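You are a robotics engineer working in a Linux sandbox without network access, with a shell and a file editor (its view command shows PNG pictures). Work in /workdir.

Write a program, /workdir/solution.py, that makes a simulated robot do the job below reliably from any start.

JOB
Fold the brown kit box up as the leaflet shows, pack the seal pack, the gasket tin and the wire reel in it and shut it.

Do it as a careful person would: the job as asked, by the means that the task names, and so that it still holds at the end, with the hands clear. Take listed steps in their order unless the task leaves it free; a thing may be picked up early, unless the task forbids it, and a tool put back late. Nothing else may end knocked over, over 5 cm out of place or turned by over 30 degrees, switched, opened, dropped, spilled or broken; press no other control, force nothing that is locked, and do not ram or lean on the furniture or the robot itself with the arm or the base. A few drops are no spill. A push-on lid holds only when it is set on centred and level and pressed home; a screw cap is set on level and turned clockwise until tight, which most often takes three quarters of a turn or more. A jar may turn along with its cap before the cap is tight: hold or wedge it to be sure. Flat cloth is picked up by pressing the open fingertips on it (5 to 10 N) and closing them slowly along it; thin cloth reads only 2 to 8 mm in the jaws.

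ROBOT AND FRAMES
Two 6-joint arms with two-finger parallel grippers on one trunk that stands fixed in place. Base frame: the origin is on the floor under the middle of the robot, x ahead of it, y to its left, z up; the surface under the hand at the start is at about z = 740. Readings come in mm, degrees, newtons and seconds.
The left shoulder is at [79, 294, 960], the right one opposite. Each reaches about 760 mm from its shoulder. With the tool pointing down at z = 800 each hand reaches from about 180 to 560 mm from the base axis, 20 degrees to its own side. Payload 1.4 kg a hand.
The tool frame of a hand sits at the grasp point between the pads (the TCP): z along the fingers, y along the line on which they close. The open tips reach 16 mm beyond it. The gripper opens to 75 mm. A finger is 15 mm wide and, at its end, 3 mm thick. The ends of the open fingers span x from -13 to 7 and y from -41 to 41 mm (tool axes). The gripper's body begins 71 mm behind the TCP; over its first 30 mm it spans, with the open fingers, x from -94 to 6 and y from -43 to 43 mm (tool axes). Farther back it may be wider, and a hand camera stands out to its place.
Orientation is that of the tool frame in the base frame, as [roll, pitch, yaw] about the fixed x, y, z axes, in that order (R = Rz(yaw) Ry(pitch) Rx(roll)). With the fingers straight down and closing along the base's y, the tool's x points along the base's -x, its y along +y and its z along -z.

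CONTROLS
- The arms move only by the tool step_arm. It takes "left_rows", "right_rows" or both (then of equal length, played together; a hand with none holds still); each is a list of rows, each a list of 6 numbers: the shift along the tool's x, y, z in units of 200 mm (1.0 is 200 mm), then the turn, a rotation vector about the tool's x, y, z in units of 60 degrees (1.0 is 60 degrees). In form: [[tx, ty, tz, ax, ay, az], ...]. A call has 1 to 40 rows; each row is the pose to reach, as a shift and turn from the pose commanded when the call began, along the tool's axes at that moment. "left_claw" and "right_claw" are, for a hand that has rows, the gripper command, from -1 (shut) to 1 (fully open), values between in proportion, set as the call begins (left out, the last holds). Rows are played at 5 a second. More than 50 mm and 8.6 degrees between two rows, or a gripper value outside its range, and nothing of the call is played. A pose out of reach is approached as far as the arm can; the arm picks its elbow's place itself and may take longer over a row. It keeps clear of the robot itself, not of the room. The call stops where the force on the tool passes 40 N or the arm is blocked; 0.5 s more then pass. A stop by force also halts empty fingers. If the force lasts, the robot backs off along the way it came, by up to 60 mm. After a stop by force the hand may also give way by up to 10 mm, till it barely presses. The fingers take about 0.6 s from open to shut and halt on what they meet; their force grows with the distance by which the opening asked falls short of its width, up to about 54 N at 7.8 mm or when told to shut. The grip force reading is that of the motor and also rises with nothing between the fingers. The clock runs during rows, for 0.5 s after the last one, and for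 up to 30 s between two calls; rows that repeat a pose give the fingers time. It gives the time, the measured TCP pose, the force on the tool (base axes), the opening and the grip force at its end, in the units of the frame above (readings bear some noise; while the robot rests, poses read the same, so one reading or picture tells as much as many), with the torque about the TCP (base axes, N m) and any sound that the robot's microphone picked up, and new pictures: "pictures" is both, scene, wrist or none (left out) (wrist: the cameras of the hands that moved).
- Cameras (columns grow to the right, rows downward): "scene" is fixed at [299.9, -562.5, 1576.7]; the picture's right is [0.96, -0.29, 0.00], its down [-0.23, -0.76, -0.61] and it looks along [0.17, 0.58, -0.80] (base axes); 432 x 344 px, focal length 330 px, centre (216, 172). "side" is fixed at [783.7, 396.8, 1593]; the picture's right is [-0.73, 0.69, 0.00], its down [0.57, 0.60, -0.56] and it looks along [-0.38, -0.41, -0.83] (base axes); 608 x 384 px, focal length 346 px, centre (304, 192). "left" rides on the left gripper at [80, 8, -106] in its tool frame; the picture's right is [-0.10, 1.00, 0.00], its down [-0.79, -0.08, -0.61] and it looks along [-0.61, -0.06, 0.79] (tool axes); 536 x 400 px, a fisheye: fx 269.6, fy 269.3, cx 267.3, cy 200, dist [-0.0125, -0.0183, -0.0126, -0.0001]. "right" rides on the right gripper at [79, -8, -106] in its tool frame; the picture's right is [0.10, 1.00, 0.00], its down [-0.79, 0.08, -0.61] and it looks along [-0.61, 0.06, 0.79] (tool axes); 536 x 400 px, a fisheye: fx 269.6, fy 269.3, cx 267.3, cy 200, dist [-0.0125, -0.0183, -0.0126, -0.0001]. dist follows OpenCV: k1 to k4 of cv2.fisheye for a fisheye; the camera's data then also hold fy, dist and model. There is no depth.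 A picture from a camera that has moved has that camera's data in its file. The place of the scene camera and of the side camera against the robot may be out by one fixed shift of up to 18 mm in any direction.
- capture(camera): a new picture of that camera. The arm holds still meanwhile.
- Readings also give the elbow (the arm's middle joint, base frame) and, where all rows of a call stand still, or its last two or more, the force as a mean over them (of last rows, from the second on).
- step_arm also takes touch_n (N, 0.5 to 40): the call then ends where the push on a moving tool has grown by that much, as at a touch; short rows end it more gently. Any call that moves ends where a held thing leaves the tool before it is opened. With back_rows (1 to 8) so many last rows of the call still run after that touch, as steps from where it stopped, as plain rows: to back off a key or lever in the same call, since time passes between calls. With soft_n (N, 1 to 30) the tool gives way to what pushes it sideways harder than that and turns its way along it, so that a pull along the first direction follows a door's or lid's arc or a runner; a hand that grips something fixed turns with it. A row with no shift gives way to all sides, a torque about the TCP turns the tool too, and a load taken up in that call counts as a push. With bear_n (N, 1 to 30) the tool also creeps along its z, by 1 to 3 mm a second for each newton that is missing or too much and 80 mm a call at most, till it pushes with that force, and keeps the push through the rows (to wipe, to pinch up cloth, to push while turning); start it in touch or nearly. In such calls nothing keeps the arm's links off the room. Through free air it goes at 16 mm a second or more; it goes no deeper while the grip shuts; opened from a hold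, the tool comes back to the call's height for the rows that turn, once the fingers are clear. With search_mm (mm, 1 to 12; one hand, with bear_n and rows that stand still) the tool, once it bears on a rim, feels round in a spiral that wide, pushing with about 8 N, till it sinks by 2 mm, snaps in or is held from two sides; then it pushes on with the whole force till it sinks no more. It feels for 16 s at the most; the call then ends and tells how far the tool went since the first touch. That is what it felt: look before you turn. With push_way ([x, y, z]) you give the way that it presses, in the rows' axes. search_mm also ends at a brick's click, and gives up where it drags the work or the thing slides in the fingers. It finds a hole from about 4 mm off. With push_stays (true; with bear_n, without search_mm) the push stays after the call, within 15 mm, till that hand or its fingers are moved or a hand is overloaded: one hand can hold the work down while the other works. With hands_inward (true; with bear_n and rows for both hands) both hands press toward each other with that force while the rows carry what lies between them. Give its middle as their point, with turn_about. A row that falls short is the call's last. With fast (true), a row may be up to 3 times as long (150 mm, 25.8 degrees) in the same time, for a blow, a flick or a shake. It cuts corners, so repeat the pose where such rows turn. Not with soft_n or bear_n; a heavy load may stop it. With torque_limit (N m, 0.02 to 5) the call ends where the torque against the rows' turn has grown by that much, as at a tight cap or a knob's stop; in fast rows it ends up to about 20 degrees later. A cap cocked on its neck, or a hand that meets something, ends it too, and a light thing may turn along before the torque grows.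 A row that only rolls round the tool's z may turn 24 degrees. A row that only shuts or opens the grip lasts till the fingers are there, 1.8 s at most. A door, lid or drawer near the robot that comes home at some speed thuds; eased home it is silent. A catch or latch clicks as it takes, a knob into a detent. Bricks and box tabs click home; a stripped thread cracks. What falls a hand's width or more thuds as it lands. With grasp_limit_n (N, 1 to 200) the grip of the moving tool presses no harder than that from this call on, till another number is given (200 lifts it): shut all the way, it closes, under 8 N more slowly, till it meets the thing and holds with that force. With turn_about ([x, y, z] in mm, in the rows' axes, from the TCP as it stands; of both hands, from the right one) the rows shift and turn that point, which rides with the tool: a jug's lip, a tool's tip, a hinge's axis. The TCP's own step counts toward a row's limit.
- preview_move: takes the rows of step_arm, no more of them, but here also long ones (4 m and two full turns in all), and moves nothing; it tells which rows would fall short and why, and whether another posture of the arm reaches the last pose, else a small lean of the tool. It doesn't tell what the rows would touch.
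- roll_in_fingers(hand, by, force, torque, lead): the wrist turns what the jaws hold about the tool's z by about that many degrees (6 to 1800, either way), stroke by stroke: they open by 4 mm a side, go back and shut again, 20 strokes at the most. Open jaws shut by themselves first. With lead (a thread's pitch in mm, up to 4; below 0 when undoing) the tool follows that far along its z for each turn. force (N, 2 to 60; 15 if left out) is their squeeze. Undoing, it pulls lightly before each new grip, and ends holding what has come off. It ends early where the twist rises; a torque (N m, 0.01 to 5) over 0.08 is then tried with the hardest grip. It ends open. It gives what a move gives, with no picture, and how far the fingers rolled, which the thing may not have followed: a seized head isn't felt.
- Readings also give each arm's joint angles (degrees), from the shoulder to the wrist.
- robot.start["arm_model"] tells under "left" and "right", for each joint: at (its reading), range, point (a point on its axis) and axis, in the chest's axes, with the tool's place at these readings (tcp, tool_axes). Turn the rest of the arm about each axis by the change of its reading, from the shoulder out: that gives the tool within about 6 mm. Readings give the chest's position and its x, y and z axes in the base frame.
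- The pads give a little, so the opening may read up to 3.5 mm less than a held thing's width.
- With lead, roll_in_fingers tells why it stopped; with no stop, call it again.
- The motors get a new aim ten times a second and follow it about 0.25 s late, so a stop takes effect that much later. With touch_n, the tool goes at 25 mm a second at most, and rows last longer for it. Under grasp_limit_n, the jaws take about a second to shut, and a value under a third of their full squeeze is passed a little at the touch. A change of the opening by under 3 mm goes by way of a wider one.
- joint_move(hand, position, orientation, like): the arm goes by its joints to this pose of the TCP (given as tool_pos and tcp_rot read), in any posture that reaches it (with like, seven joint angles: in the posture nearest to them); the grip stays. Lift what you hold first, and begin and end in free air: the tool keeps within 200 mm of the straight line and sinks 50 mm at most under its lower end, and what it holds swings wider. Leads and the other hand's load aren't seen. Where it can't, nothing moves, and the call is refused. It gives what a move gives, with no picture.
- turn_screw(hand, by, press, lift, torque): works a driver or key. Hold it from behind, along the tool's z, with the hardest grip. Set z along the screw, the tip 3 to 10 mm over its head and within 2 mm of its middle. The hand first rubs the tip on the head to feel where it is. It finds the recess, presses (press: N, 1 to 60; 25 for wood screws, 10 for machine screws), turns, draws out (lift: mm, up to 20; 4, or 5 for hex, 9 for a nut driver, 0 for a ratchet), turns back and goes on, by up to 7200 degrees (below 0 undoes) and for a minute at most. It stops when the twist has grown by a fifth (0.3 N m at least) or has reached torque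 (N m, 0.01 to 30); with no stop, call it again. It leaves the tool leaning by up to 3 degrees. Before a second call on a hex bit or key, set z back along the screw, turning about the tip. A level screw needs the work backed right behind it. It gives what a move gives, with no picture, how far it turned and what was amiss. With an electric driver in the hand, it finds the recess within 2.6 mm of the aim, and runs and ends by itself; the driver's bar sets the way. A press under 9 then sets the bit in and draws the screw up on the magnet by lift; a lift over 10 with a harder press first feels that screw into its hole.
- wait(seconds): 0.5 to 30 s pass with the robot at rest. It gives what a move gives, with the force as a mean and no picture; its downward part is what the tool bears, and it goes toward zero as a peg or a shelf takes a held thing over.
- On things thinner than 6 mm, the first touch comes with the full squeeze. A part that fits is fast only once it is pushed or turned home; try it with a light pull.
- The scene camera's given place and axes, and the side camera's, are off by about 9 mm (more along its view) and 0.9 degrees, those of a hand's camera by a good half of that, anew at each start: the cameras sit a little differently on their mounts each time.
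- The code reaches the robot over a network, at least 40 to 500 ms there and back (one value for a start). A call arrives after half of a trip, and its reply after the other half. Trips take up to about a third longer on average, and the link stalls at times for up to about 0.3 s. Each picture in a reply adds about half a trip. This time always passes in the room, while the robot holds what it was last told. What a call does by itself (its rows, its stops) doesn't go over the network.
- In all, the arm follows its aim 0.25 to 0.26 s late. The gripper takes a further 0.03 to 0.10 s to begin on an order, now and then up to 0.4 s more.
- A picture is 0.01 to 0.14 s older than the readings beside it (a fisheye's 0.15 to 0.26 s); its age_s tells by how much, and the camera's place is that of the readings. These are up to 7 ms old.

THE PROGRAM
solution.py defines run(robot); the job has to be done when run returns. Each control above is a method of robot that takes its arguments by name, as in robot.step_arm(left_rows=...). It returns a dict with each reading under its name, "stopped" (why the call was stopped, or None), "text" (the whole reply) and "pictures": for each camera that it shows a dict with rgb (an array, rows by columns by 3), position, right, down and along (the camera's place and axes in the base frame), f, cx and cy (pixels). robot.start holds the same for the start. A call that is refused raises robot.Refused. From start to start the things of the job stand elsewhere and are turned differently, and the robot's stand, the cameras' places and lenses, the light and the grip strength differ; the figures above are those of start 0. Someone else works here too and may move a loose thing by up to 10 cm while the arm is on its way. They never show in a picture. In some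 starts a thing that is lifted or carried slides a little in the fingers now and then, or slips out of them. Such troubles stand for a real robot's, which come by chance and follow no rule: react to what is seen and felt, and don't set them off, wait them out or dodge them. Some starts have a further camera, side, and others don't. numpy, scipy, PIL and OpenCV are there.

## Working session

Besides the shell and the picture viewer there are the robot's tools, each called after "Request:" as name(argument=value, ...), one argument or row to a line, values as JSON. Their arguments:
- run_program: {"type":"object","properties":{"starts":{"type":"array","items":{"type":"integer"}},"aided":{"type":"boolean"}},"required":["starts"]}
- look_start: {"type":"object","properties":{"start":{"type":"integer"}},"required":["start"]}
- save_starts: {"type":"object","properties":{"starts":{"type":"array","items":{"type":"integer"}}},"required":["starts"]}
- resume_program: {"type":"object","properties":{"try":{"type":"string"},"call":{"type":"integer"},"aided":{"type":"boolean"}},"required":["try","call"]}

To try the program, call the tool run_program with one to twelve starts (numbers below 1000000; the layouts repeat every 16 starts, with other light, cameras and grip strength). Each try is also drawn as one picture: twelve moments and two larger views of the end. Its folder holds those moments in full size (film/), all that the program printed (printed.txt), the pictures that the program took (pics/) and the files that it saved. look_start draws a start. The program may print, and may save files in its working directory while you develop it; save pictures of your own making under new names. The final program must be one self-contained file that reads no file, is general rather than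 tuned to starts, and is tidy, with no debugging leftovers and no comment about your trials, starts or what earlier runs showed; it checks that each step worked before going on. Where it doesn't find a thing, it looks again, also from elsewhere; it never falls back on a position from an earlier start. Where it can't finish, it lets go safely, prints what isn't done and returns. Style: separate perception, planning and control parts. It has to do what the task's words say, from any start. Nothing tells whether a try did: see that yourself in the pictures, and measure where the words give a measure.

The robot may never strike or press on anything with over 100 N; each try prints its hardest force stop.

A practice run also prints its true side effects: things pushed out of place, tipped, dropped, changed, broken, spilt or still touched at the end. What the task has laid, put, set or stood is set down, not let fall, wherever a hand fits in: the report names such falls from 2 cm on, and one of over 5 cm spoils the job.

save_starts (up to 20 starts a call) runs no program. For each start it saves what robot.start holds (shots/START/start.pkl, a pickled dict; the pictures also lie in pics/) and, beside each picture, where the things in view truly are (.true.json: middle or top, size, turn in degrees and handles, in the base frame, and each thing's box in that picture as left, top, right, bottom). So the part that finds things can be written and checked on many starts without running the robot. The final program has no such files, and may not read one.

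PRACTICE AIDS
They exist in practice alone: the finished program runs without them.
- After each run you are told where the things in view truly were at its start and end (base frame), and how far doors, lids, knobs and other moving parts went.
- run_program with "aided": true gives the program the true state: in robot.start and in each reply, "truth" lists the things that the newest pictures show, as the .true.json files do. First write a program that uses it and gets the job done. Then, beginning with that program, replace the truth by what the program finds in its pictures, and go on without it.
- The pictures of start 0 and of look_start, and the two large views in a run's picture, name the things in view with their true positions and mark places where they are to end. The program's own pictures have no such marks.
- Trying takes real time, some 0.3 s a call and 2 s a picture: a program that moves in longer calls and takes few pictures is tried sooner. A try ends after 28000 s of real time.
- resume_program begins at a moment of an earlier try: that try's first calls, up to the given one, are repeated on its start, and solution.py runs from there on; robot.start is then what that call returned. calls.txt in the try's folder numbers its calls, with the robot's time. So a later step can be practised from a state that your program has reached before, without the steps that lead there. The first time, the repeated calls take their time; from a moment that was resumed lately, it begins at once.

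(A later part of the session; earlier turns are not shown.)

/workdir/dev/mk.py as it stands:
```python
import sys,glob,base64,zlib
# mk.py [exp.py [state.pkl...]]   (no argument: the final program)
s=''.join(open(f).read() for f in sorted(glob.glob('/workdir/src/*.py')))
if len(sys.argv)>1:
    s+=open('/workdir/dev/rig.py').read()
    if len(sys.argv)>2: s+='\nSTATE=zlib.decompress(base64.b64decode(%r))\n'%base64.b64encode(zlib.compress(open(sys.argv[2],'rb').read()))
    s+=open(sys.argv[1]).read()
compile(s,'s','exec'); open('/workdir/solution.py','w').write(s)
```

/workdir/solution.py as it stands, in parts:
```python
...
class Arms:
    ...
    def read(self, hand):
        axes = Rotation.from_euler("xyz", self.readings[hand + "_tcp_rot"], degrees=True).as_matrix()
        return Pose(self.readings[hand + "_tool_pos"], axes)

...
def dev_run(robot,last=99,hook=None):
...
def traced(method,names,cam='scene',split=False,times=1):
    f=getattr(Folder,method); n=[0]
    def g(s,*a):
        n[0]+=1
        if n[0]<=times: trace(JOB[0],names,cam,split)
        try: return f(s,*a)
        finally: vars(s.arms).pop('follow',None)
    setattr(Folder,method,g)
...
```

```bash
cd /workdir; cat src/52_folds.py src/55_handling.py src/60_arms.py
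```

```text
class Pin:
    """Shut fingers that press a flat panel onto the table."""

    def __init__(self, hand, u, v, along, camera_side=-X, force=18, floor=CARD):
        self.hand, self.other = hand, other_hand(hand)
        self.place, self.along, self.camera_side, self.force = vec(u, v, floor), along, camera_side, force

    def over(self, frame, height):
        return hand_pose(frame, self.place + height * Z, self.along, self.camera_side)

    def pressing(self, frame, along_u=0, along_v=0):
        return Push(self.over(frame, 0), frame.R @ (along_u, along_v, -self.force))


def jaw(offset):
    """The tip of one finger, this far from the middle of the jaws."""
    return vec(3, offset, 16)


def astride(box, v, z, tilt, offset=0, force=None, lean=0.1, u=0):
    """Jaws that close along v, tilted to point towards the front, with one tip at v, z."""
    return hand_pose(box.pose, (u, v, z), (lean, sin(tilt), -cos(tilt)), -X, jaw(offset), force and (0, *force))


def on_panel(box, name, angles, place, along, camera_side, point=TIP):
    """A hand that rides with a panel; it is described on the flat blank."""
    return hand_pose(box.pose @ panel_pose(name, angles), place, along, camera_side, point)


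def backed_off(pose, distance):
    return pose @ Pose((0, 0, -distance))


def flap_height(box):
    return box.panels["flap"]((0, -323.5, 0))[2] - TABLE_Z


def lid_lift(box, angle, push):
    """A fingertip that pushes on the edge of the flap, so that friction carries it up with the finger."""
    radius = 242 - angle ** 2 / 200
    force = (push * cos(angle) + sin(angle), cos(angle) - push * sin(angle))
    return astride(box, -81.5 - radius * cos(angle), radius * sin(angle), 10, -38, force)


def lid_handle(box, angle, push=0, lift=0, bend=0):
    """A pinch on the flap of the raised lid."""
    up, tip = vec(0, -cos(angle), sin(angle)), vec(0, -cos(angle + bend), sin(angle + bend))
    return hand_pose(box.pose, vec(-20, -130.5, 1.5) + 153 * up + 14 * tip, 0.1 * X - tip, -X,
                     force=lift * np.cross(up, X) - push * up)


def lid_lever(box, s, angle, lean, push=0):
    """The pinch on the upright lid while it rolls the blank about the crease of one side."""
    crease = vec(s * 86.5, 0, 1.5)
    arm = turn(Y, s * angle) @ (vec(-20, -130.5, 168.5) - crease)
    return hand_pose(box.pose, crease + arm, (sin(lean), 0, -cos(lean)), -X, force=s * push * np.cross(Y, unit(arm) * (1, 0, 1)))


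class SideSweep:
    """One finger of the left hand that lifts a side and pushes it over."""

    OPENING = 50

    def __init__(self, box, s):
        self.box, self.s = box, s
        self.along = vec(0.1 if s == FAR else 0.15, -0.6, -1)

    def finger(self, place, force=None):
        camera_side = (-0.1 if self.s == FAR else 0, 0.6, 0)
        return hand_pose(self.box.pose, place, self.along, camera_side, (6, self.s * self.OPENING / 2, 16), force)

    def axes(self, angle):
        """The directions in which the side folds on, in which it rises, and of its crease."""
        return np.column_stack([(-self.s * sin(angle), 0, cos(angle)), (self.s * cos(angle), 0, sin(angle)), Y])

    def on_side(self, angle, offset):
        return vec(self.s * 86.5, 35, 1.5) + self.axes(angle) @ offset

    def outside(self, u, v, z):
        return self.finger((self.s * u, v, z))

    def lifting(self, angle):
        force = (-self.s * np.interp(angle, (22, 45, 90), (6, 4, 3)), 0, np.interp(angle, (22, 60, 90), (1.5, 1, 0)))
        return self.finger(self.on_side(angle, (-1.5, 49, 0)) + 14 * unit(self.along), force)

    def folding(self, angle, gap=0):
        return self.finger(self.on_side(angle, (-2 - gap, 37, -7))), self.box.pose.R @ self.axes(angle)


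def ear_grip(box, s, t, angle):
    """A pinch from above on an ear of an upright side."""
    reach, camera_side, leans = (44, t, (0.35, 0.3, 0.15)) if s == FAR else (27, -t, (0.1, -0.05, -0.1))
    return on_panel(box, ear(s, t), {side(s): 86, ear(s, t): angle}, (s * 108.5, t * (78.2 + reach), 1.5),
                    (-s, -t * np.interp(angle, (0, 90, 140), leans), 0), camera_side * Y)


def tipping_grip(box, angle, lift=0):
    """A pinch on the near side while it tips the box about the crease of the front wall."""
    crease, R = vec(0, 81.5, 1.5), turn(X, -angle)
    return hand_pose(box.pose, crease + R @ (vec(-89, -35, 28) - crease), turn(X, -0.2 * angle) @ (0.1, 0.2, -1), -Y,
                     force=lift * R @ Z)


def front_lift(box, angle, push):
    """A fingertip behind the inner wall while the front wall rises."""
    v, z = 81.5 + 86 * cos(angle) + 2 * sin(angle), 1.5 + 86 * sin(angle) - 2 * cos(angle)
    return astride(box, v, z, -np.interp(angle, (60, 90), (40, 20)), 25, (-push * sin(angle), push * cos(angle)))


def front_fold(box, angle):
    """The same fingertip while it bends the inner wall over the upright front wall, and the axes of its push."""
    out, onward = vec(0, cos(angle), sin(angle)), vec(0, -sin(angle), cos(angle))
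    _, v, z = vec(0, 81.5, 50.4) + 38 * out - 3 * onward
    return astride(box, v, z, -20, 25), box.pose.R @ np.column_stack([onward, out, X])


def on_front(box, v, z, tilt=0, offset=0, force=None):
    """The left hand at the front wall, off its middle, which leaves room for the right one."""
    return astride(box, v, z, tilt, offset, force, u=32)


def wall_roll(box):
    """The opening and the path with which the inner finger rolls the inner wall down. The outer one ends behind the front wall."""
    wall = box["front wall"]
    if wall + box["wall top"] + box["inner wall"] < 135:
        return 52, [on_front(box, v, z, tilt, -26, force) for v, z, tilt, force in
                    ((132, 80, -28, None), (108, 84, -28, (-1, 0)), (80, 88, -26, (-1.5, 0)), (52, 82, -22, (-2, -1)),
                     (41, 68, -14, (-2, -4)), (37, 53, -6, (-0.5, -5)), (36, 40, 0, (0, -5)), (38, 26, 0, (1, -5)))]
    behind = 92 + 44 * cos(wall)
    return 46, [on_front(box, v, z, tilt, 23, force) for v, z, tilt, force in
                ((behind + 6, 75, -45, None), (behind, 32, -45, None), (84.5, 32, -45, (-3, 0)), (84.5, 34, -30, (-2.5, -3)),
                 (84.5, 31, -16, (-1, -4.5)), (84.5, 27, 0, (0, -5)))]


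def over_front(box, v, z, press=0, tilt=64):
    """Shut fingers that reach over the front wall from inside. They are rolled so that their lowest edge is about level."""
    along = vec(0.15, sin(tilt), -cos(tilt))
    return hand_pose(box.pose, (-48, v, z), along, turn(unit(along), 30) @ -X, force=-press * Z)


def flap_grip(box, wall, lid, flap, u):
    """A pinch on the flap at these angles of the back wall, the lid and the flap."""
    return on_panel(box, "flap", {"back wall": wall, "lid": lid, "flap": flap}, (u, -298, 1.5), (0.1, 1, 0), -X)


def wing_grip(box, s, angle, flipped=False):
    """A pinch on a wing from its front end. Flipped, the hand is turned over, which suits the end of the far wing's fold."""
    lean, camera_side = (40, s) if flipped else (10, -s)
    return on_panel(box, wing(s), {**box.values, wing(s): angle}, (s * (110 if flipped else 112), -245 if flipped else -248, 1.5),
                    (-s * sin(lean), cos(lean), 0), camera_side * X)


def under_lid(box, v, z, force=None, lean=0.15):
    """The right hand behind the box, as flat as the table lets it lie."""
    return astride(box, v, z, 70, 0, force, lean)


LID_OPENING = 72


def lid_press(box, slope, force, v=-80):
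    """Open jaws with one fingertip on the back wall and the other on the lid, which rises at this slope."""
    tilt = slope + math.degrees(math.asin((1.5 + 16.4 * cos(slope)) / (LID_OPENING + 3)))
    pose = astride(box, v, 34, tilt, -LID_OPENING / 2, lean=0.15 * cos(tilt) + 0.05)
    return Push(pose, box.pose.R @ (0, *force), jaw(LID_OPENING / 2))


def flap_guide(box, v, force=None):
    """Shut fingers just above the front wall, tilted so that the face which meets the flap is upright."""
    return astride(box, v, 66, -17, -3, force)


# ---------------------------------------------------------------- planning: making room and handling the items

WORK_AREA = np.array([(u, v, 0) for u, v in mirrored([(70, -385), (112, -350), (155, -300), (170, -150), (170, 185),
                                                      (120, 230), (55, 262)])], float)
SPOTS = dict(zip(ITEMS, ((-33, 24), (42, 30), (15, -36))))
PACKING_ROOM = vec(-75, -70), vec(75, 58)  # clear of where the wings and the flap come down


def work_place(table, y=5):
    """Where the blank is folded: well on the table, and clear of the robot's stand and of the leaflet."""
    farthest = min(table.far_limit(y - 140) - 143, table.far_limit(y + 140) - 143, table.far_limit(y + 45) - 150)
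    return table_pose(min(max(425, table.near_limit(y) + 122), farthest), y, 0)


def needed_room(blank, goal):
    """The part of the table that is needed to drag the blank to its goal and to fold it there."""
    outlines = [outline for share in np.linspace(0, 1, 12) for outline in blank_outlines(blank.pose.towards(goal, share))]
    return Region((Region.inside(outlines).distances < 12) | (Region.inside([goal(WORK_AREA)]).distances == 0))


def parking_spots(item, places, table, needed):
    """Bare spots out of the way for an item, the handiest first."""
    spots, here = Region.GRID[::5, ::5].reshape(-1, 3), places[item].p
    room = np.min([table.not_bare.distance(spots), needed.distance(spots)] +
                  [np.linalg.norm(spots - place.p, axis=1) - radius_of(other) - 10 for other, place in places.items()
                   if other != item], 0) - radius_of(item)
    cost = np.linalg.norm(spots - here, axis=1) + 0.7 * np.abs(spots[:, 0] - 400) - 6 * np.minimum(room, 25)
    return [spots[k] for k in np.argsort(cost) if room[k] > 4]


def hand_for(place):
    return "left" if place.p[1] > -50 else "right"


def corners_of(item):
    return np.array([(a * item.length / 2, b * item.width / 2, 0) for a in (-1, 1) for b in (-1, 1)])


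def is_packed(item, place, box):
    inside = box.pose.inverse() @ place
    points, radius = (inside.p[None], item.width / 2) if is_round(item) else (inside(corners_of(item)), 0)
    return bool((points[:, :2] - radius > PACKING_ROOM[0]).all() and (points[:, :2] + radius < PACKING_ROOM[1]).all())


def load_spheres(item, grasp):
    """Spheres in the tool frame that cover a held item."""
    centres = corners_of(item) - 11 * np.sign(corners_of(item)) + item.height / 2 * Z
    return np.column_stack([grasp.inverse()(centres), np.full(4, 13)])


class Handling:
    """Chooses how a hand takes hold of an item and how it sets it down."""

    ROOMY = 8

    def __init__(self, router, table, hand, item):
        self.router, self.table, self.hand, self.item = router, table, hand, item

    def merit(self, pose, opening):
        """The hand's clearance at a pose, less a penalty for not quite reaching it."""
        kinematics = self.router.kinematics[self.hand]
        joints = kinematics.joints_for(pose)
        centres, radii = self.router.body(self.hand, joints, hand_spheres(opening))
        clutter = np.hypot(self.table.clutter.distance(centres), np.maximum(centres[:, 2] - TABLE_Z - 30, 0)) - radii
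        room = min(self.router.room((centres, radii), floor=0), clutter.min(), self.ROOMY)
        return room - np.dot(kinematics.true_pose(joints).gap(pose), (0.5, 1))

    def grasp(self, place, opening):
        """The tool's pose in the frame of the item."""
        options = []
        for lean in (0, 12, -12, 24, -24, 34):
            for yaw in range(0, 360, 20 if is_round(self.item) else 180):
                axes = turn(Z, yaw) @ turn(Y, lean)
                grasp = hand_pose(Pose(), (0, 0, 11), axes @ -Z, axes @ -X, (0, 0, 9))
                options.append((self.merit(place @ grasp, opening) - 0.15 * abs(lean), grasp))
            merit, grasp = max(options, key=lambda option: option[0])
            if merit > self.ROOMY - 0.15 * abs(lean) - 2:
                break
        return grasp

    def setting(self, targets, grasp, opening):
        """The first of some places for the item at which the hand has room, or else the best."""
        options = []
        for target in targets:
            options.append((self.merit(target @ grasp, opening), target))
            if options[-1][0] > self.ROOMY - 1:
                break
        return max(options, key=lambda option: option[0])[1]


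# ---------------------------------------------------------------- control: the arms

class Mishap(Exception):
    """A move went wrong; the step may be tried again."""


class Slipped(Mishap):
    """The robot stopped because what the jaws held has left them."""


class Failed(Exception):
    """The job can't be finished."""


class Arms:
    """Moves the tools along true poses, and tells where they are and what the cameras see."""

    def __init__(self, robot):
        self.robot = robot
        self.readings = {name: value for name, value in robot.start.items() if name != "pictures"}
        self.kinematics = {hand: Kinematics(robot.start, hand) for hand in HANDS}
        self.router = Router(self.kinematics)
        self.commanded = {hand: self.read(hand) for hand in HANDS}
        self.loads = dict.fromkeys(HANDS, np.zeros((0, 4)))
        self.adrift = set()
        self.clicks = 0
        for hand, kinematics in self.kinematics.items():
            kinematics.mount = self.read(hand).inverse() @ Camera(robot.start["pictures"][hand]).pose
            kinematics.tool_in_camera = kinematics.mount.inverse()

    def call(self, control, **arguments):
        reply = getattr(self.robot, control)(**arguments)
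        if "left_tool_pos" in reply:
            self.readings = reply
        self.clicks += reply["text"].count("click")
        return reply

    def read(self, hand):
        axes = Rotation.from_euler("xyz", self.readings[hand + "_tcp_rot"], degrees=True).as_matrix()
        return Pose(self.readings[hand + "_tool_pos"], axes)

    def joints(self, hand):
        kinematics = self.kinematics[hand]
        return kinematics.solve(self.read(hand), np.array(self.readings[hand + "_joint angles"])[kinematics.used])[0]

    def tool(self, hand):
        return self.kinematics[hand].true_pose(self.joints(hand))

    def opening(self, hand):
        return self.readings[hand + "_gripper_width"]

    def wait(self, seconds):
        self.call("wait", seconds=seconds)

    def spheres(self):
        """Centres and radii of spheres that cover both arms."""
        bodies = [self.router.body(hand, self.joints(hand), hand_spheres(self.opening(hand))) for hand in HANDS]
        return np.vstack([centres for centres, _ in bodies]), np.concatenate([radii for _, radii in bodies])

    def follow(self, paths, openings=None, step=30, hold=0, **options):
        """Straight moves through lists of poses, both hands in time with each other."""
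        length = max(len(path) for path in paths.values())
        commands = {}
        for hand, path in paths.items():
            kinematics, joints = self.kinematics[hand], self.joints(hand)
            commands[hand] = []
            for pose in path:
                joints = kinematics.joints_for(pose, joints)
                commands[hand].append(kinematics.pushing(joints, pose))
            commands[hand] = commands[hand] or [self.commanded[hand]]
            commands[hand] += commands[hand][-1:] * (max(length, 1) - len(commands[hand]))
        self.play(commands, openings or {}, step, hold, options)

    def steer(self, hand, stops, force, most):
        """Pushes the tips through poses, each with axes for the force, which is adapted to how far the tips lag."""
        for pose, axes in stops:
            for _ in range(3):
                self.follow({hand: [Push(pose, axes @ force)]}, step=8)
                lag = pose(TIP) - self.tool(hand)(TIP)
                force = force + 0.6 * axes.T @ self.kinematics[hand].force_for(self.joints(hand), lag)
                force *= min(1, most / np.linalg.norm(force))
                if np.linalg.norm(lag) < 6:
                    break

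    def travel(self, goals, openings=None, hold=1):
        """Brings hands to poses (None: to rest) along free paths. Jaws close as they set out, and open when they arrive."""
        closing = {hand: width for hand, width in (openings or {}).items() if width < self.opening(hand) + 3}
        opening = {hand: width for hand, width in (openings or {}).items() if hand not in closing}
        now = {hand: self.joints(hand) for hand in HANDS}
        goals = {hand: self.router.rest(hand) if pose is None else self.kinematics[hand].joints_for(pose)
                 for hand, pose in goals.items()}
        spheres = {hand: np.vstack([hand_spheres(closing.get(hand, self.opening(hand))), self.loads[hand]]) for hand in HANDS}
        plan = self.router.plan(now, goals, spheres)
        commands = {hand: [self.kinematics[hand].chain(joints)[0] for joints in plan[hand][1:]] for hand in goals}
        self.play(commands, closing, 48, 0 if opening else hold, {})
        for hand in self.adrift & set(goals):
            self.anchor(hand)
        if opening:
            self.follow(dict.fromkeys(opening, []), opening, hold=max(hold, 2))

    def anchor(self, hand):
        """Rows count from the last command, which a stop leaves uncertain. This commands a hand's pose outright."""
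        pose = self.commanded[hand]
        with suppress(self.robot.Refused):
            self.call("joint_move", hand=hand, position=pose.p.tolist(), like=list(self.readings[hand + "_joint angles"]),
                      orientation=Rotation.from_matrix(pose.R).as_euler("xyz", degrees=True).tolist())
            self.adrift.discard(hand)

    def withdraw(self, hand):
        """Eases a hand where it is, opens it a little and draws it back."""
        here = self.tool(hand)
        for path, hold in (([here], 2), ([backed_off(here, 30), backed_off(here, 50).shifted(25 * Z)], 0)):
            with suppress(Mishap):
                self.follow({hand: path}, {hand: min(75, self.opening(hand) + 20 * hold)}, 15, hold, grasp_limit_n=200)

    def let_go(self):
        """Withdraws both hands, the higher one first."""
        for hand in sorted(HANDS, key=lambda hand: -self.tool(hand).p[2]):
            self.withdraw(hand)

    def play(self, commands, openings, step, hold, options):
        rows = {hand: [] for hand in commands}
        last = {hand: self.commanded[hand] for hand in commands}
        for poses in zip(*commands.values()):
            poses = dict(zip(commands, poses))
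            count = max(math.ceil(max(np.divide(last[hand].gap(poses[hand]), (step, 8.4)))) for hand in poses) or 1
            for hand in poses:
                rows[hand] += [last[hand].towards(poses[hand], (k + 1) / count) for k in range(count)]
            last = poses
        rows = {hand: path + path[-1:] * hold for hand, path in rows.items()}
        for first in range(0, len(next(iter(rows.values()))), 40):
            arguments = dict(options)
            for hand, path in rows.items():
                moves = [self.commanded[hand].inverse() @ pose for pose in path[first:first + 40]]
                arguments[hand + "_rows"] = [np.r_[m.p / 200, to_rotvec(m.R) / 60].tolist() for m in moves]
                if hand in openings:
                    arguments[hand + "_claw"] = float(np.clip(openings[hand] / 37.5 - 1, -1, 1))
            reply = self.call("step_arm", **arguments)
            self.commanded.update({hand: path[first:first + 40][-1] for hand, path in rows.items()})
            short = [hand for hand in HANDS if reply["stopped"] or f"{hand} hand out of reach" in reply["text"]]
            if short:
                self.commanded.update({hand: self.read(hand) for hand in short})
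                self.adrift.update(short)
                raise (Slipped if "left the tool" in reply["text"] else Mishap)(reply["stopped"] or "out of reach")
```

```bash
cd /workdir; cat src/70_folder.py; cat dev/e.py; cat dev/lib.py
```

```text
# ---------------------------------------------------------------- control: folding

class Folder:
    """The two-handed moves that fold the box. One hand pins it to the table while the other works a crease."""

    def __init__(self, arms, scene):
        self.arms, self.scene = arms, scene

    @property
    def box(self):
        return self.scene.box

    def pin(self, pin, start=None, opening=0):
        """Presses the pin down, and brings the other hand to a pose if one is given."""
        frame, goals, openings = self.box.pose, {}, {}
        if start is not None:
            goals, openings = {pin.other: start}, {pin.other: opening}
        self.arms.travel({pin.hand: pin.over(frame, 25), **goals}, {pin.hand: 0, **openings})
        self.arms.follow({pin.hand: [pin.over(frame, 0), pin.pressing(frame)]}, step=10)

    def lifting_off(self, pin):
        """A path that takes the load off a pin where it has come to rest, and then lifts it."""
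        contact = pin.over(self.box.pose, 0)
        contact = contact.shifted((self.arms.tool(pin.hand)(TIP) - contact(TIP)) * (1, 1, 0))
        return [contact, contact.shifted(12 * Z), contact.shifted(45 * Z)]

    def unpin(self, pin):
        self.arms.follow({pin.hand: self.lifting_off(pin)}, step=14)

    @contextmanager
    def pinned(self, pin, start, opening):
        self.pin(pin, start, opening)
        try:
            yield pin.other
        except Mishap:
            self.arms.withdraw(pin.other)
        self.unpin(pin)

    def pinch(self, hand, pose, opening=0):
        self.arms.follow({hand: [pose]}, step=15)
        self.arms.follow({hand: [pose]}, {hand: opening}, hold=4)
        if self.arms.opening(hand) < 0.5 * opening + 1.1:
            raise Mishap("the pinch missed")

    def squeeze(self, pin, pose, opening, **options):
        """Closes the jaws on card that gives way. The robot may take that for a slip, and slacken both hands."""
        for _ in range(3):
            with suppress(Slipped):
                return self.arms.follow({pin.other: [pose], pin.hand: [pin.pressing(self.box.pose)]}, {pin.other: opening}, **options)

    def release(self, hand, pose, opening=30, distance=50):
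        self.arms.follow({hand: [pose]}, {hand: opening}, hold=1)
        self.arms.follow({hand: [backed_off(pose, distance)]})

    def drag(self, goal):
        """Slides the box over the table under two fingertips."""
        pins = Pin("left", 0, 120, (0.1, -0.4, -1), Y, 6), Pin("right", 0, -105, (0.1, 0.4, -1), -Y, 6)
        start = self.box.pose
        self.arms.travel({pin.hand: pin.over(start, 25) for pin in pins}, dict.fromkeys(HANDS, 0))
        self.arms.follow({pin.hand: [pin.over(start, 0), pin.pressing(start)] for pin in pins}, step=10, hold=1)
        aims = {pin: goal(start.inverse()(self.arms.tool(pin.hand)(TIP))) for pin in pins}
        frames = [start.towards(goal, share) for share in np.linspace(0, 1, 2 + int(np.dot(start.gap(goal), (1 / 40, 1 / 8))))]
        paths = {}
        for pin in pins:
            way = goal(pin.place) - start(pin.place)
            friction = 1.9 * way / max(np.linalg.norm(way), 8)
            paths[pin.hand] = [pin.pressing(frame, *(friction @ frame.R)[:2]) for frame in frames]
        for _ in range(4):
            self.arms.follow(paths, step=12, hold=1)
            lags = {pin.hand: (aim - self.arms.tool(pin.hand)(TIP)) * (1, 1, 0) for pin, aim in aims.items()}
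            paths = {hand: [Push(path[-1].shifted(lags[hand].clip(-10, 10)), path[-1].force)] for hand, path in paths.items()}
            if np.abs(list(lags.values())).max() < 3:
                break
        self.scene.update(self.box.changed({"x": goal.p[0], "y": goal.p[1], "yaw": 0}))
        self.arms.follow({pin.hand: self.lifting_off(pin) for pin in pins}, step=14)

    def lift_lid(self, attempt):
        """Creases the lid, so that the flap stays off the table."""
        box, arms, push = self.box, self.arms, 7 + attempt % 3
        pin = Pin("left", 0, -10, (0.08, -0.33, -1), Y)
        with self.pinned(pin, astride(box, -333, 20, 10, -38), 75) as hand:
            arms.follow({hand: [astride(box, -330, 0, 10, -38), astride(box, -329, 0, 10, -38, (0, -3))]}, step=6, hold=1)
            arms.follow({hand: [astride(box, -324, 0, 10, -38, (push, -3))], pin.hand: [pin.pressing(box.pose, 0, -0.4 * push)]},
                        step=8, hold=1)
            arms.follow({hand: [lid_lift(box, 3, push)]}, step=5)
            for angles in ((8,), (14, 20), (28, 36, 40)):
                path = [lid_lift(box, angle, np.interp(angle, (28, 36, 40), (push, 5, 4.5))) for angle in angles]
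                arms.follow({hand: path}, step=10)
                if arms.tool(hand).gap(path[-1])[0] > 30:
                    raise Mishap("the finger slipped off the flap")
            arms.follow({hand: [lid_lift(box, 30, 3), astride(box, -345, 70, 30, -38)], pin.hand: [pin.pressing(box.pose)]}, step=25)

    def crease_sides(self, attempt):
        """Takes the lid as a lever and rolls the blank against each side in turn, so that these stay off the table."""
        box, arms, hand = self.box, self.arms, "right"
        pin = Pin("left", 0, 5, (0.08, -0.45, -1), Y)
        self.pin(pin, astride(box, -340, 30, 45, -38), 75)
        arms.follow({hand: [astride(box, v, z, 45, -38) for v, z in ((-335, 6), (-305, 6), (-290, 50))] + [lid_handle(box, 57)]},
                    step=20)
        self.pinch(hand, lid_handle(box, 57), 1.5)
        arms.follow({hand: [lid_handle(box, angle, 3, 1) for angle in (65, 75, 90)]}, step=25)
        self.unpin(pin)
        for s, lean, top in ((FAR, 14, 48), (NEAR, 38, np.interp(box["x"], (390, 405), (42, 48)))):
            pin = Pin("left", s * 110, 15, (0.1, -0.55, -1), Y)
            self.pin(pin)
            arms.follow({hand: [lid_lever(box, s, angle, lean, 2.5) for angle in np.linspace(8, top, 6)]}, step=15)
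            arms.wait(4)
            arms.follow({hand: [lid_lever(box, s, 36, lean), lid_lever(box, s, 24, lean, -1)]})
            self.unpin(pin)
            arms.follow({hand: [lid_lever(box, s, 12, lean + 12 * s), lid_lever(box, s, 0, lean + 24 * s)]})
        pin = Pin("left", 0, 20, (0.08, -0.5, -1), Y, 14)
        self.pin(pin)
        arms.follow({hand: [lid_handle(box, angle, bend=max(0, 50 - angle)) for angle in (75, 60, 45, 30, 15, 5, -2)]})
        arms.wait(2)
        self.release(hand, lid_handle(box, 12, bend=30), 40)
        self.unpin(pin)

    def raise_side(self, s, attempt):
        box, arms, sweep = self.box, self.arms, SideSweep(self.box, s)
        pin = Pin("right", -55 if s == FAR else 20, -22, (0.1, 0.72, -1), force=20)
        with self.pinned(pin, sweep.outside(142, 27, 45), sweep.OPENING) as hand:
            arms.follow({hand: [sweep.outside(142, 27, 5)]}, step=10, hold=1)
            arms.follow({hand: [sweep.lifting(22)], pin.hand: [pin.pressing(box.pose, 2 * s)]}, step=8)
            arms.follow({hand: [sweep.lifting(angle) for angle in (30, 40, 52, 65, 78, 90)]}, step=8)
            arms.steer(hand, [sweep.folding(angle) for angle in (95, 105, 115, 125, 135, 142)], vec(4, 0, 0), 7.5)
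            arms.wait(6)
            arms.follow({hand: [sweep.folding(angle, 4)[0] for angle in (130, 110)] +
                               [sweep.outside(100, 35, 45), sweep.outside(100, 55, 80)]}, step=20)

    def fold_ear(self, s, t, attempt):
        box, arms = self.box, self.arms
        pin = Pin("right" if t == FRONT else "left", 0, -t * 102, (0.1, t * 0.5, -1), force=14)
        now, top = max(box[ear(s, t)], 0 if s == FAR else 14), 150 if t == FRONT else 157
        with self.pinned(pin, ear_grip(box, s, t, now).shifted(45 * Z), 45 if now < 45 else 30) as hand:
            self.pinch(hand, ear_grip(box, s, t, now))
            arms.follow({hand: [ear_grip(box, s, t, angle) for angle in np.linspace(now, top, 8)[1:]]}, step=13)
            arms.wait(5 if t == FRONT else 8)
            arms.follow({hand: [ear_grip(box, s, t, angle) for angle in (120, 100, 88)]}, step=20)
            self.release(hand, ear_grip(box, s, t, 88))

    def crease_front(self, attempt):
        """Tips the box against its pinned front wall, so that this stays off the table."""
        box, arms = self.box, self.arms
        with self.pinned(Pin("left", 0, 110, (0.08, -0.6, -1)), tipping_grip(box, 0).shifted(45 * Z), 40) as hand:
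            self.pinch(hand, tipping_grip(box, 0), 1.5)
            arms.follow({hand: [tipping_grip(box, angle, 1.5) for angle in (5, 12, 20, 28, 35, 42)]}, step=12)
            arms.wait(4)
            arms.follow({hand: [tipping_grip(box, 24), tipping_grip(box, 12), tipping_grip(box, 0, -2)]}, step=15)
            self.release(hand, tipping_grip(box, 0), 40)

    def raise_front(self, attempt):
        box, arms = self.box, self.arms
        with self.pinned(Pin("right", -20, -25, (0.1, 0.6, -1), force=20), astride(box, 200, 40, -30, 25), 50) as hand:
            arms.follow({hand: [astride(box, 198, 3, -35, 25)]}, step=6, hold=1)
            arms.follow({hand: [astride(box, 172, 3, -40, 25, (-1, 0))] +
                               [front_lift(box, *stop) for stop in ((20, 1.5), (45, 1.5), (70, 1.8), (88, 2))]}, step=12)
            arms.steer(hand, [front_fold(box, angle) for angle in (110, 130, 150, 170, 190)], vec(3.5, 0, 0), 7)
            arms.wait(4)
            arms.follow({hand: [front_fold(box, angle)[0] for angle in (160, 130, 100)] +
                               [astride(box, 135, 100, -20, 25), astride(box, 150, 130, -20, 25)]}, step=20)

    def lock_front(self, attempt):
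        """Rolls the inner wall in and holds it to the front wall, while the other hand presses its tabs home."""
        box, arms, pin = self.box, self.arms, Pin("right", 0, -35, (0.1, 0.62, -1), force=20)
        opening, path = wall_roll(box)
        with self.pinned(pin, path[0], opening) as hand:
            arms.follow({hand: path[1:]}, step=8, hold=1)
            for squeeze, press, hold in ((20, 2, 7), (200, 0, 3), (8, 0, 3)):
                self.squeeze(pin, on_front(box, 78, 19, force=(0, -press)), 0, step=5, hold=hold, grasp_limit_n=squeeze)
            if arms.opening(hand) > 11:
                raise Mishap("the inner wall does not lie against the front wall")
        if arms.opening(hand) <= 11:
            self.press_tabs()
            arms.follow({hand: [on_front(box, 78, 19)]}, {hand: 46}, hold=2, grasp_limit_n=200)
            arms.follow({hand: [on_front(box, 78, 80)]})

    def press_tabs(self):
        box, arms = self.box, self.arms
        way_in = [over_front(box, 10, 72, tilt=52), over_front(box, 55, 74), over_front(box, 88, 70), over_front(box, 88, 60)]
        arms.follow({"right": way_in}, step=20)
        for press, slide in ((8, 5), (12, 10), (15, 15)):
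            if not self.tabs_home():
                arms.follow({"right": [over_front(box, 88, 57, press)], "left": [on_front(box, 78, 18, force=(0, -slide))]},
                            step=10, hold=3)
        arms.follow({"right": way_in[::-1], "left": [on_front(box, 78, 18)]}, step=20)

    def tabs_home(self):
        return self.arms.clicks >= 2

    INSIDE_PIN = Pin("left", 0, 30, (0.08, -0.45, -1), force=16)

    def raise_back(self, attempt):
        box, arms = self.box, self.arms
        grip = flap_grip(box, box["back wall"], box["lid"] + 3, box["flap"] + 8, -20)
        with self.pinned(self.INSIDE_PIN, backed_off(grip, 45), 40) as hand:
            self.pinch(hand, grip, 1.5)
            arms.follow({hand: [flap_grip(box, wall, 14, flap, -20) for wall, flap in
                                ((15, 20), (30, 10), (45, 5), (60, 0), (75, 0), (90, -8))]}, step=20)
            arms.wait(4)
            arms.follow({hand: [flap_grip(box, wall, 14, 0, -20) for wall in (70, 55, 45)]}, step=20)
            self.release(hand, flap_grip(box, 45, 14, 0, -20), 40, 60)

    def fold_wing(self, s, attempt):
        """Pinches a wing and folds it as far over as the hand can turn."""
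        box, arms = self.box, self.arms
        flipped = s == FAR and box[wing(s)] > 60
        now, top = max(box[wing(s)], 0 if s == FAR else 25), 145 if s == FAR and not flipped else 158
        grip = partial(wing_grip, box, s, flipped=flipped)
        entry = grip((now + box[wing(s)]) / 2)
        with self.pinned(self.INSIDE_PIN, backed_off(entry, 70), 45 if now < 60 else 36) as hand:
            arms.follow({hand: [entry]}, step=15)
            self.pinch(hand, grip(now))
            arms.follow({hand: [grip(angle) for angle in np.linspace(now, top, 8)[1:]]}, step=13)
            arms.wait(8)
            arms.follow({hand: [grip(angle) for angle in (125, 108, 94)]}, step=20)
            self.release(hand, grip(92), 30, 70)

    def fold_flap(self, attempt):
        """Folds the flap only so far that it will press against the front wall and hold the lid shut."""
        box, arms = self.box, self.arms
        wall, lid = box["back wall"], box["lid"]
        grip = flap_grip(box, wall, lid, box["flap"], -44)
        with self.pinned(self.INSIDE_PIN, backed_off(grip, 50), 45) as hand:
            self.pinch(hand, grip)
            stops = ((wall, lid, max(25, box["flap"])), (10, 16, 55), (8, 14, 80), (8, 14, 115), (8, 14, 85), (10, 18, 60))
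            arms.follow({hand: [flap_grip(box, *stop, -44) for stop in stops]}, step=20)
            self.release(hand, flap_grip(box, 10, 18, 60, -44))

    def shut(self, attempt):
        """The right hand stands the back wall up and lowers the lid; the left backs the box, then guides the flap in."""
        box, arms = self.box, self.arms
        backstop = Pin("left", 0, 87, (0.08, -0.55, -1), force=14, floor=0)
        arms.travel({"left": backstop.over(box.pose, 25).shifted(box.pose.R @ (12 * Y)),
                     "right": under_lid(box, -350, 55, lean=0.3)}, dict.fromkeys(HANDS, 0))
        arms.follow({"left": [backstop.over(box.pose, 0), backstop.pressing(box.pose)]}, step=10)
        self.stand_back_wall()
        self.lower_lid()
        origin = self.on_lid()[1] - 4
        arms.follow({"left": [backstop.over(box.pose, 0), backstop.over(box.pose, 10).shifted(box.pose.R @ (20 * Y)),
                              flap_guide(box, 125)]}, step=25, hold=1)
        self.tuck_flap(origin)

    def stand_back_wall(self):
        """A finger lifts the lid close to its crease, so that the back wall follows. Then the other one takes the wall over."""
        box, arms, hand = self.box, self.arms, "right"
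        arms.follow({hand: [under_lid(box, -295, 36, lean=0.25), under_lid(box, -235, 36), under_lid(box, -186, 82)]}, step=18)
        arms.follow({hand: [under_lid(box, -147, 32, (1, 0)), under_lid(box, -134, 52, (1.5, 1.2))]}, step=8)
        for opening, v, z, force in ((26, -120, 53, (1.7, 1)), (50, -101, 53, (2, 0.5)), (50, -72, 54, (4.5, -1)),
                                     (61, -70, 61, (4.5, -1.5)), (LID_OPENING, -68, 68, (4.5, -1.5))):
            arms.follow({hand: [under_lid(box, v, z, force)]}, {hand: opening}, step=8)
        _, v, z = box.pose.inverse()(arms.tool(hand)(jaw(-LID_OPENING / 2)))
        if v < -92 or z > 44:
            arms.wait(4)
            raise Mishap("the finger does not hold the back wall upright")

    def on_lid(self):
        """Where the upper fingertip of the right hand is in the box frame."""
        return self.box.pose.inverse()(self.arms.tool("right")(jaw(LID_OPENING / 2)))

    def lower_lid(self):
        """Lowers the lid until the wings are inside, and lets the creases set."""
        box, arms = self.box, self.arms
        arms.follow({"right": [lid_press(box, slope, (4, -press)) for slope, press in ((48, 1.5), (36, 2.5), (24, 3))]}, step=8, hold=2)
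        if self.on_lid()[2] > 86:
            raise Mishap("the lid does not come down")
        arms.wait(5)
        arms.follow({"right": [lid_press(box, 23, (1, -2))]}, step=8, hold=1)

    def tuck_flap(self, origin):
        """The left hand folds the flap and holds it clear of the front wall until the right has pressed the lid down.

        The box slides meanwhile; the right fingertip on the lid tells by how far, counted from its origin.
        """
        box, arms = self.box, self.arms

        def guide(v, force):
            return flap_guide(box, v + np.clip(self.on_lid()[1] - origin, 0, 25), force)

        for v, push in ((80, 2.5), (60, 3)):
            arms.follow({"left": [guide(v, (-push, 0))], "right": [lid_press(box, 22, (push - 0.5, -2.5))]}, step=6)
        for press in (6, 9, 12, 15, 18, 21):
            arms.follow({"left": [guide(61, (-3, 2))], "right": [lid_press(box, 14, (2.5, -press))]}, step=5, hold=1)
            if self.on_lid()[2] < 60:
                break
        else:
            raise Mishap("the flap does not go in")
        arms.follow({"left": [guide(76, (0, 1)).shifted(5 * Z), guide(100, None).shifted(25 * Z)],
                     "right": [lid_press(box, 4, (1, -10))]}, step=12)
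        arms.follow({"right": [lid_press(box, 0, (0, -9))]}, step=6, hold=3)
        arms.follow({"right": [lid_press(box, 0, (0, 0), v).shifted(z * Z) for v, z in ((-80, 0), (-86, 30), (-120, 90))]}, step=12)
def run(robot):
    steps=Job.steps
    def experiment(job):
        A=job.arms; S=job.scene; r=A.robot; out=[]
        def flip(hand,p,h0,h1,w):
            m=1 if hand=='left' else -1
            def at(lean,z): return hand_pose(Pose(p),(0,0,z),turn(X,m*lean)@-Z,turn(X,m*lean)@(m*Y),(0,0,6))
            a=-42
            A.travel({hand:at(a,h0/2+60),other_hand(hand):None},{hand:75})
            A.follow({hand:[at(a,h0/2+2)]},step=12,hold=2); A.follow({hand:[at(a,h0/2+2)]},{hand:0},hold=5,grasp_limit_n=40)
            say('grip',A.opening(hand))
            A.follow({hand:[at(a,45),at(0,45),at(a+80,45),at(a+80,h1/2+2)]},step=10,hold=2)
            A.follow({hand:[at(a+80,h1/2+2)]},{hand:75},hold=3,grasp_limit_n=200); A.follow({hand:[at(a+80,110)]},step=15)
        def look(item,p,tag):
            hand=hand_for(Pose(p)); n=len(LOG)
            for d in ((0,0,0),(50,-40*np.sign(p[1]),0)): S.eyes.tour([{hand:item_view(Pose(p+d)),other_hand(hand):None}])
            S.eyes.tour([{hand:survey_views()[0][hand]}])
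            out.append((item.name,tag,p,list(range(n,len(LOG))),r.truth[item.name])); say(out[-1])
            open('out.pkl','wb').write(dumps((out,S)))
        for item in ITEMS:
          try:
            p=S.places[item].p; hand=hand_for(S.places[item]); long=int(S.box['y']*10)%2
            if not is_round(item):
                job.packer.move(item,[table_pose(p[0],p[1],y) for y in ((0,180) if long else (90,-90))],20); p=S.places[item].p
            look(item,p,'up')
            h=item.width if is_round(item) or long else item.length
            flip(hand,p,item.height,h,0); look(item,p,'side')
            flip(hand,p,h,item.height,0); look(item,p,'down')
          except Mishap: A.let_go()
    Job.steps=lambda s: steps(s)[:3]+[('exp',lambda: experiment(s))]
    dev_run(robot)
import glob
for f in sorted(glob.glob('/workdir/src/*.py'))+['/workdir/dev/rig.py']: exec(compile(open(f).read(),f,'exec'))
def start(i): return pickle.load(open(f'/workdir/shots/{i}/start.pkl','rb'))
KIN={h:Kinematics(start(12),h) for h in HANDS}; BOX=table_pose(430,20,0)
RT=Router(KIN)
def arm(h,T,w,B,q=None):
    k=KIN[h]; P=Push(B@T,B.R@T.force,T.point); q=k.joints_for(P,q); qc=q+k.strain(q,P); sp=hand_spheres(w)
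    return q,RT.body(h,q,sp),RT.body(h,qc,sp)
def apart(L,R,B=BOX,wl=0,wr=0):
    a=arm('left',L,wl,B); b=arm('right',R,wr,B); return round(RT.apart(a[1],b[1])),round(RT.apart(a[2],b[2]))
def room(h,T,w,B,ang=None,fingers=False):
    q,b,bc=arm(h,T,w,B); RT.blocks=[]
    if ang is not None: RT.avoid(Box(dict(ang,x=B.p[0],y=B.p[1],yaw=to_rotvec(B.R)[2])),None,{})
    sp=hand_spheres(w); keep=np.r_[(sp[:,2]<-50)|fingers,np.ones(10,bool)]
    stand=(distance_to_block(bc[0],*RT.STAND)-bc[1]).min()
    return round(RT.room((b[0][keep],b[1][keep]))),round(stand),round((B@T).gap(KIN[h].chain(q)[0])[1])
import json
def truth(i):
    T={}
    for f in glob.glob(f'/workdir/shots/{i}/**/*.true.json',recursive=True):
        d=json.load(open(f)); d=d if isinstance(d,list) else d['things']
        for t in d: T[t['name']]=t
    return T
def show(ims,cols,name='a'):
    from PIL import Image
    ims=[Image.fromarray(np.clip(i if i.ndim==3 else np.dstack([i]*3),0,255).astype(np.uint8)) for i in ims]
    W=max(i.width for i in ims); H=max(i.height for i in ims); M=Image.new('RGB',(W*cols,H*((len(ims)+cols-1)//cols)))
    for k,im in enumerate(ims): M.paste(im,(k%cols*W,k//cols*H))
    M.save(f'/workdir/v/{name}.png')
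def log(run): return pickle.load(open(glob.glob(f'/workdir/runs/{run}_*/log.pkl')[0],'rb'))
def draw(cam,box,eye=None,reach=3):
    im=np.clip(cam.rgb,0,255).astype(np.uint8).copy(); c=Contour(cam,box,eye or cam.pose); o=c.offsets(cam,reach)
    for p,a,k in zip(c.pixels,c.contrast!=0,o):
        cv2.circle(im,(int(round(p[0]*4)),int(round(p[1]*4))),4,((0,80,255) if a else (0,200,0)) if abs(k)<1.6 else (255,0,0),-1,cv2.LINE_AA,2)
    return im
def cardim(cam): return np.dstack([(cam.card+1)*127]*2+[np.where(cam.clear>0,(cam.card+1)*127,120)])
def rd(run,name='log'): return loads(open(f'/workdir/runs/{run}/{name}.pkl','rb').read())
def cam_of(e,eyes=None):
    if eyes: return eyes.develop(e['shot'])
    c=Camera(e['shot'].picture,e['pose'],e['white'],e['tint']); ce,ra=e['shot'].robot; k=np.linalg.norm(ce-c.pose.p,axis=1)>ra+25; c.robot=ce[k],ra[k]; return c
def true_to_mine(run):
    eyes=rd(run,'state_b'); L=rd(run); e,b,m=_cal(eyes.arms.kinematics,eyes.groups); return eyes,L,b.pose@Box(L[-1]['box']).pose.inverse()
def ins_cams(run,cache={}):
    if run not in cache: cache[run]=rd(run),rd(run,'ins')
    L,I=cache[run]; return [(i,[cam_of(L[k]) for k in i['shots']],L[i['shots'][-1]]['call']) for i in I]
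```

```bash
cd /workdir; cp dev/e.py dev/e_flip.py; cat > dev/e.py <<'E'
def run(robot):
    traced('lock_front',['front wall','wall top','inner wall','near front ear','near side'],times=2)
    traced('shut',['back wall','lid','flap','near wing','far wing'],times=2)
    dev_run(robot)
E
cp dev/e.py dev/e_full.py; python3 dev/mk.py dev/e.py; python3 -c "import ast;ast.parse(open('solution.py').read())"; ls runs | tail -20
```

```text
058_start0
059_start12
060_start0
060_start11
060_start12
060_start2
060_start3
060_start5
061_start1
061_start10
061_start15
061_start4
061_start6
061_start7
061_start8
061_start9
062_start6
063_start13
063_start14
063_start4
```

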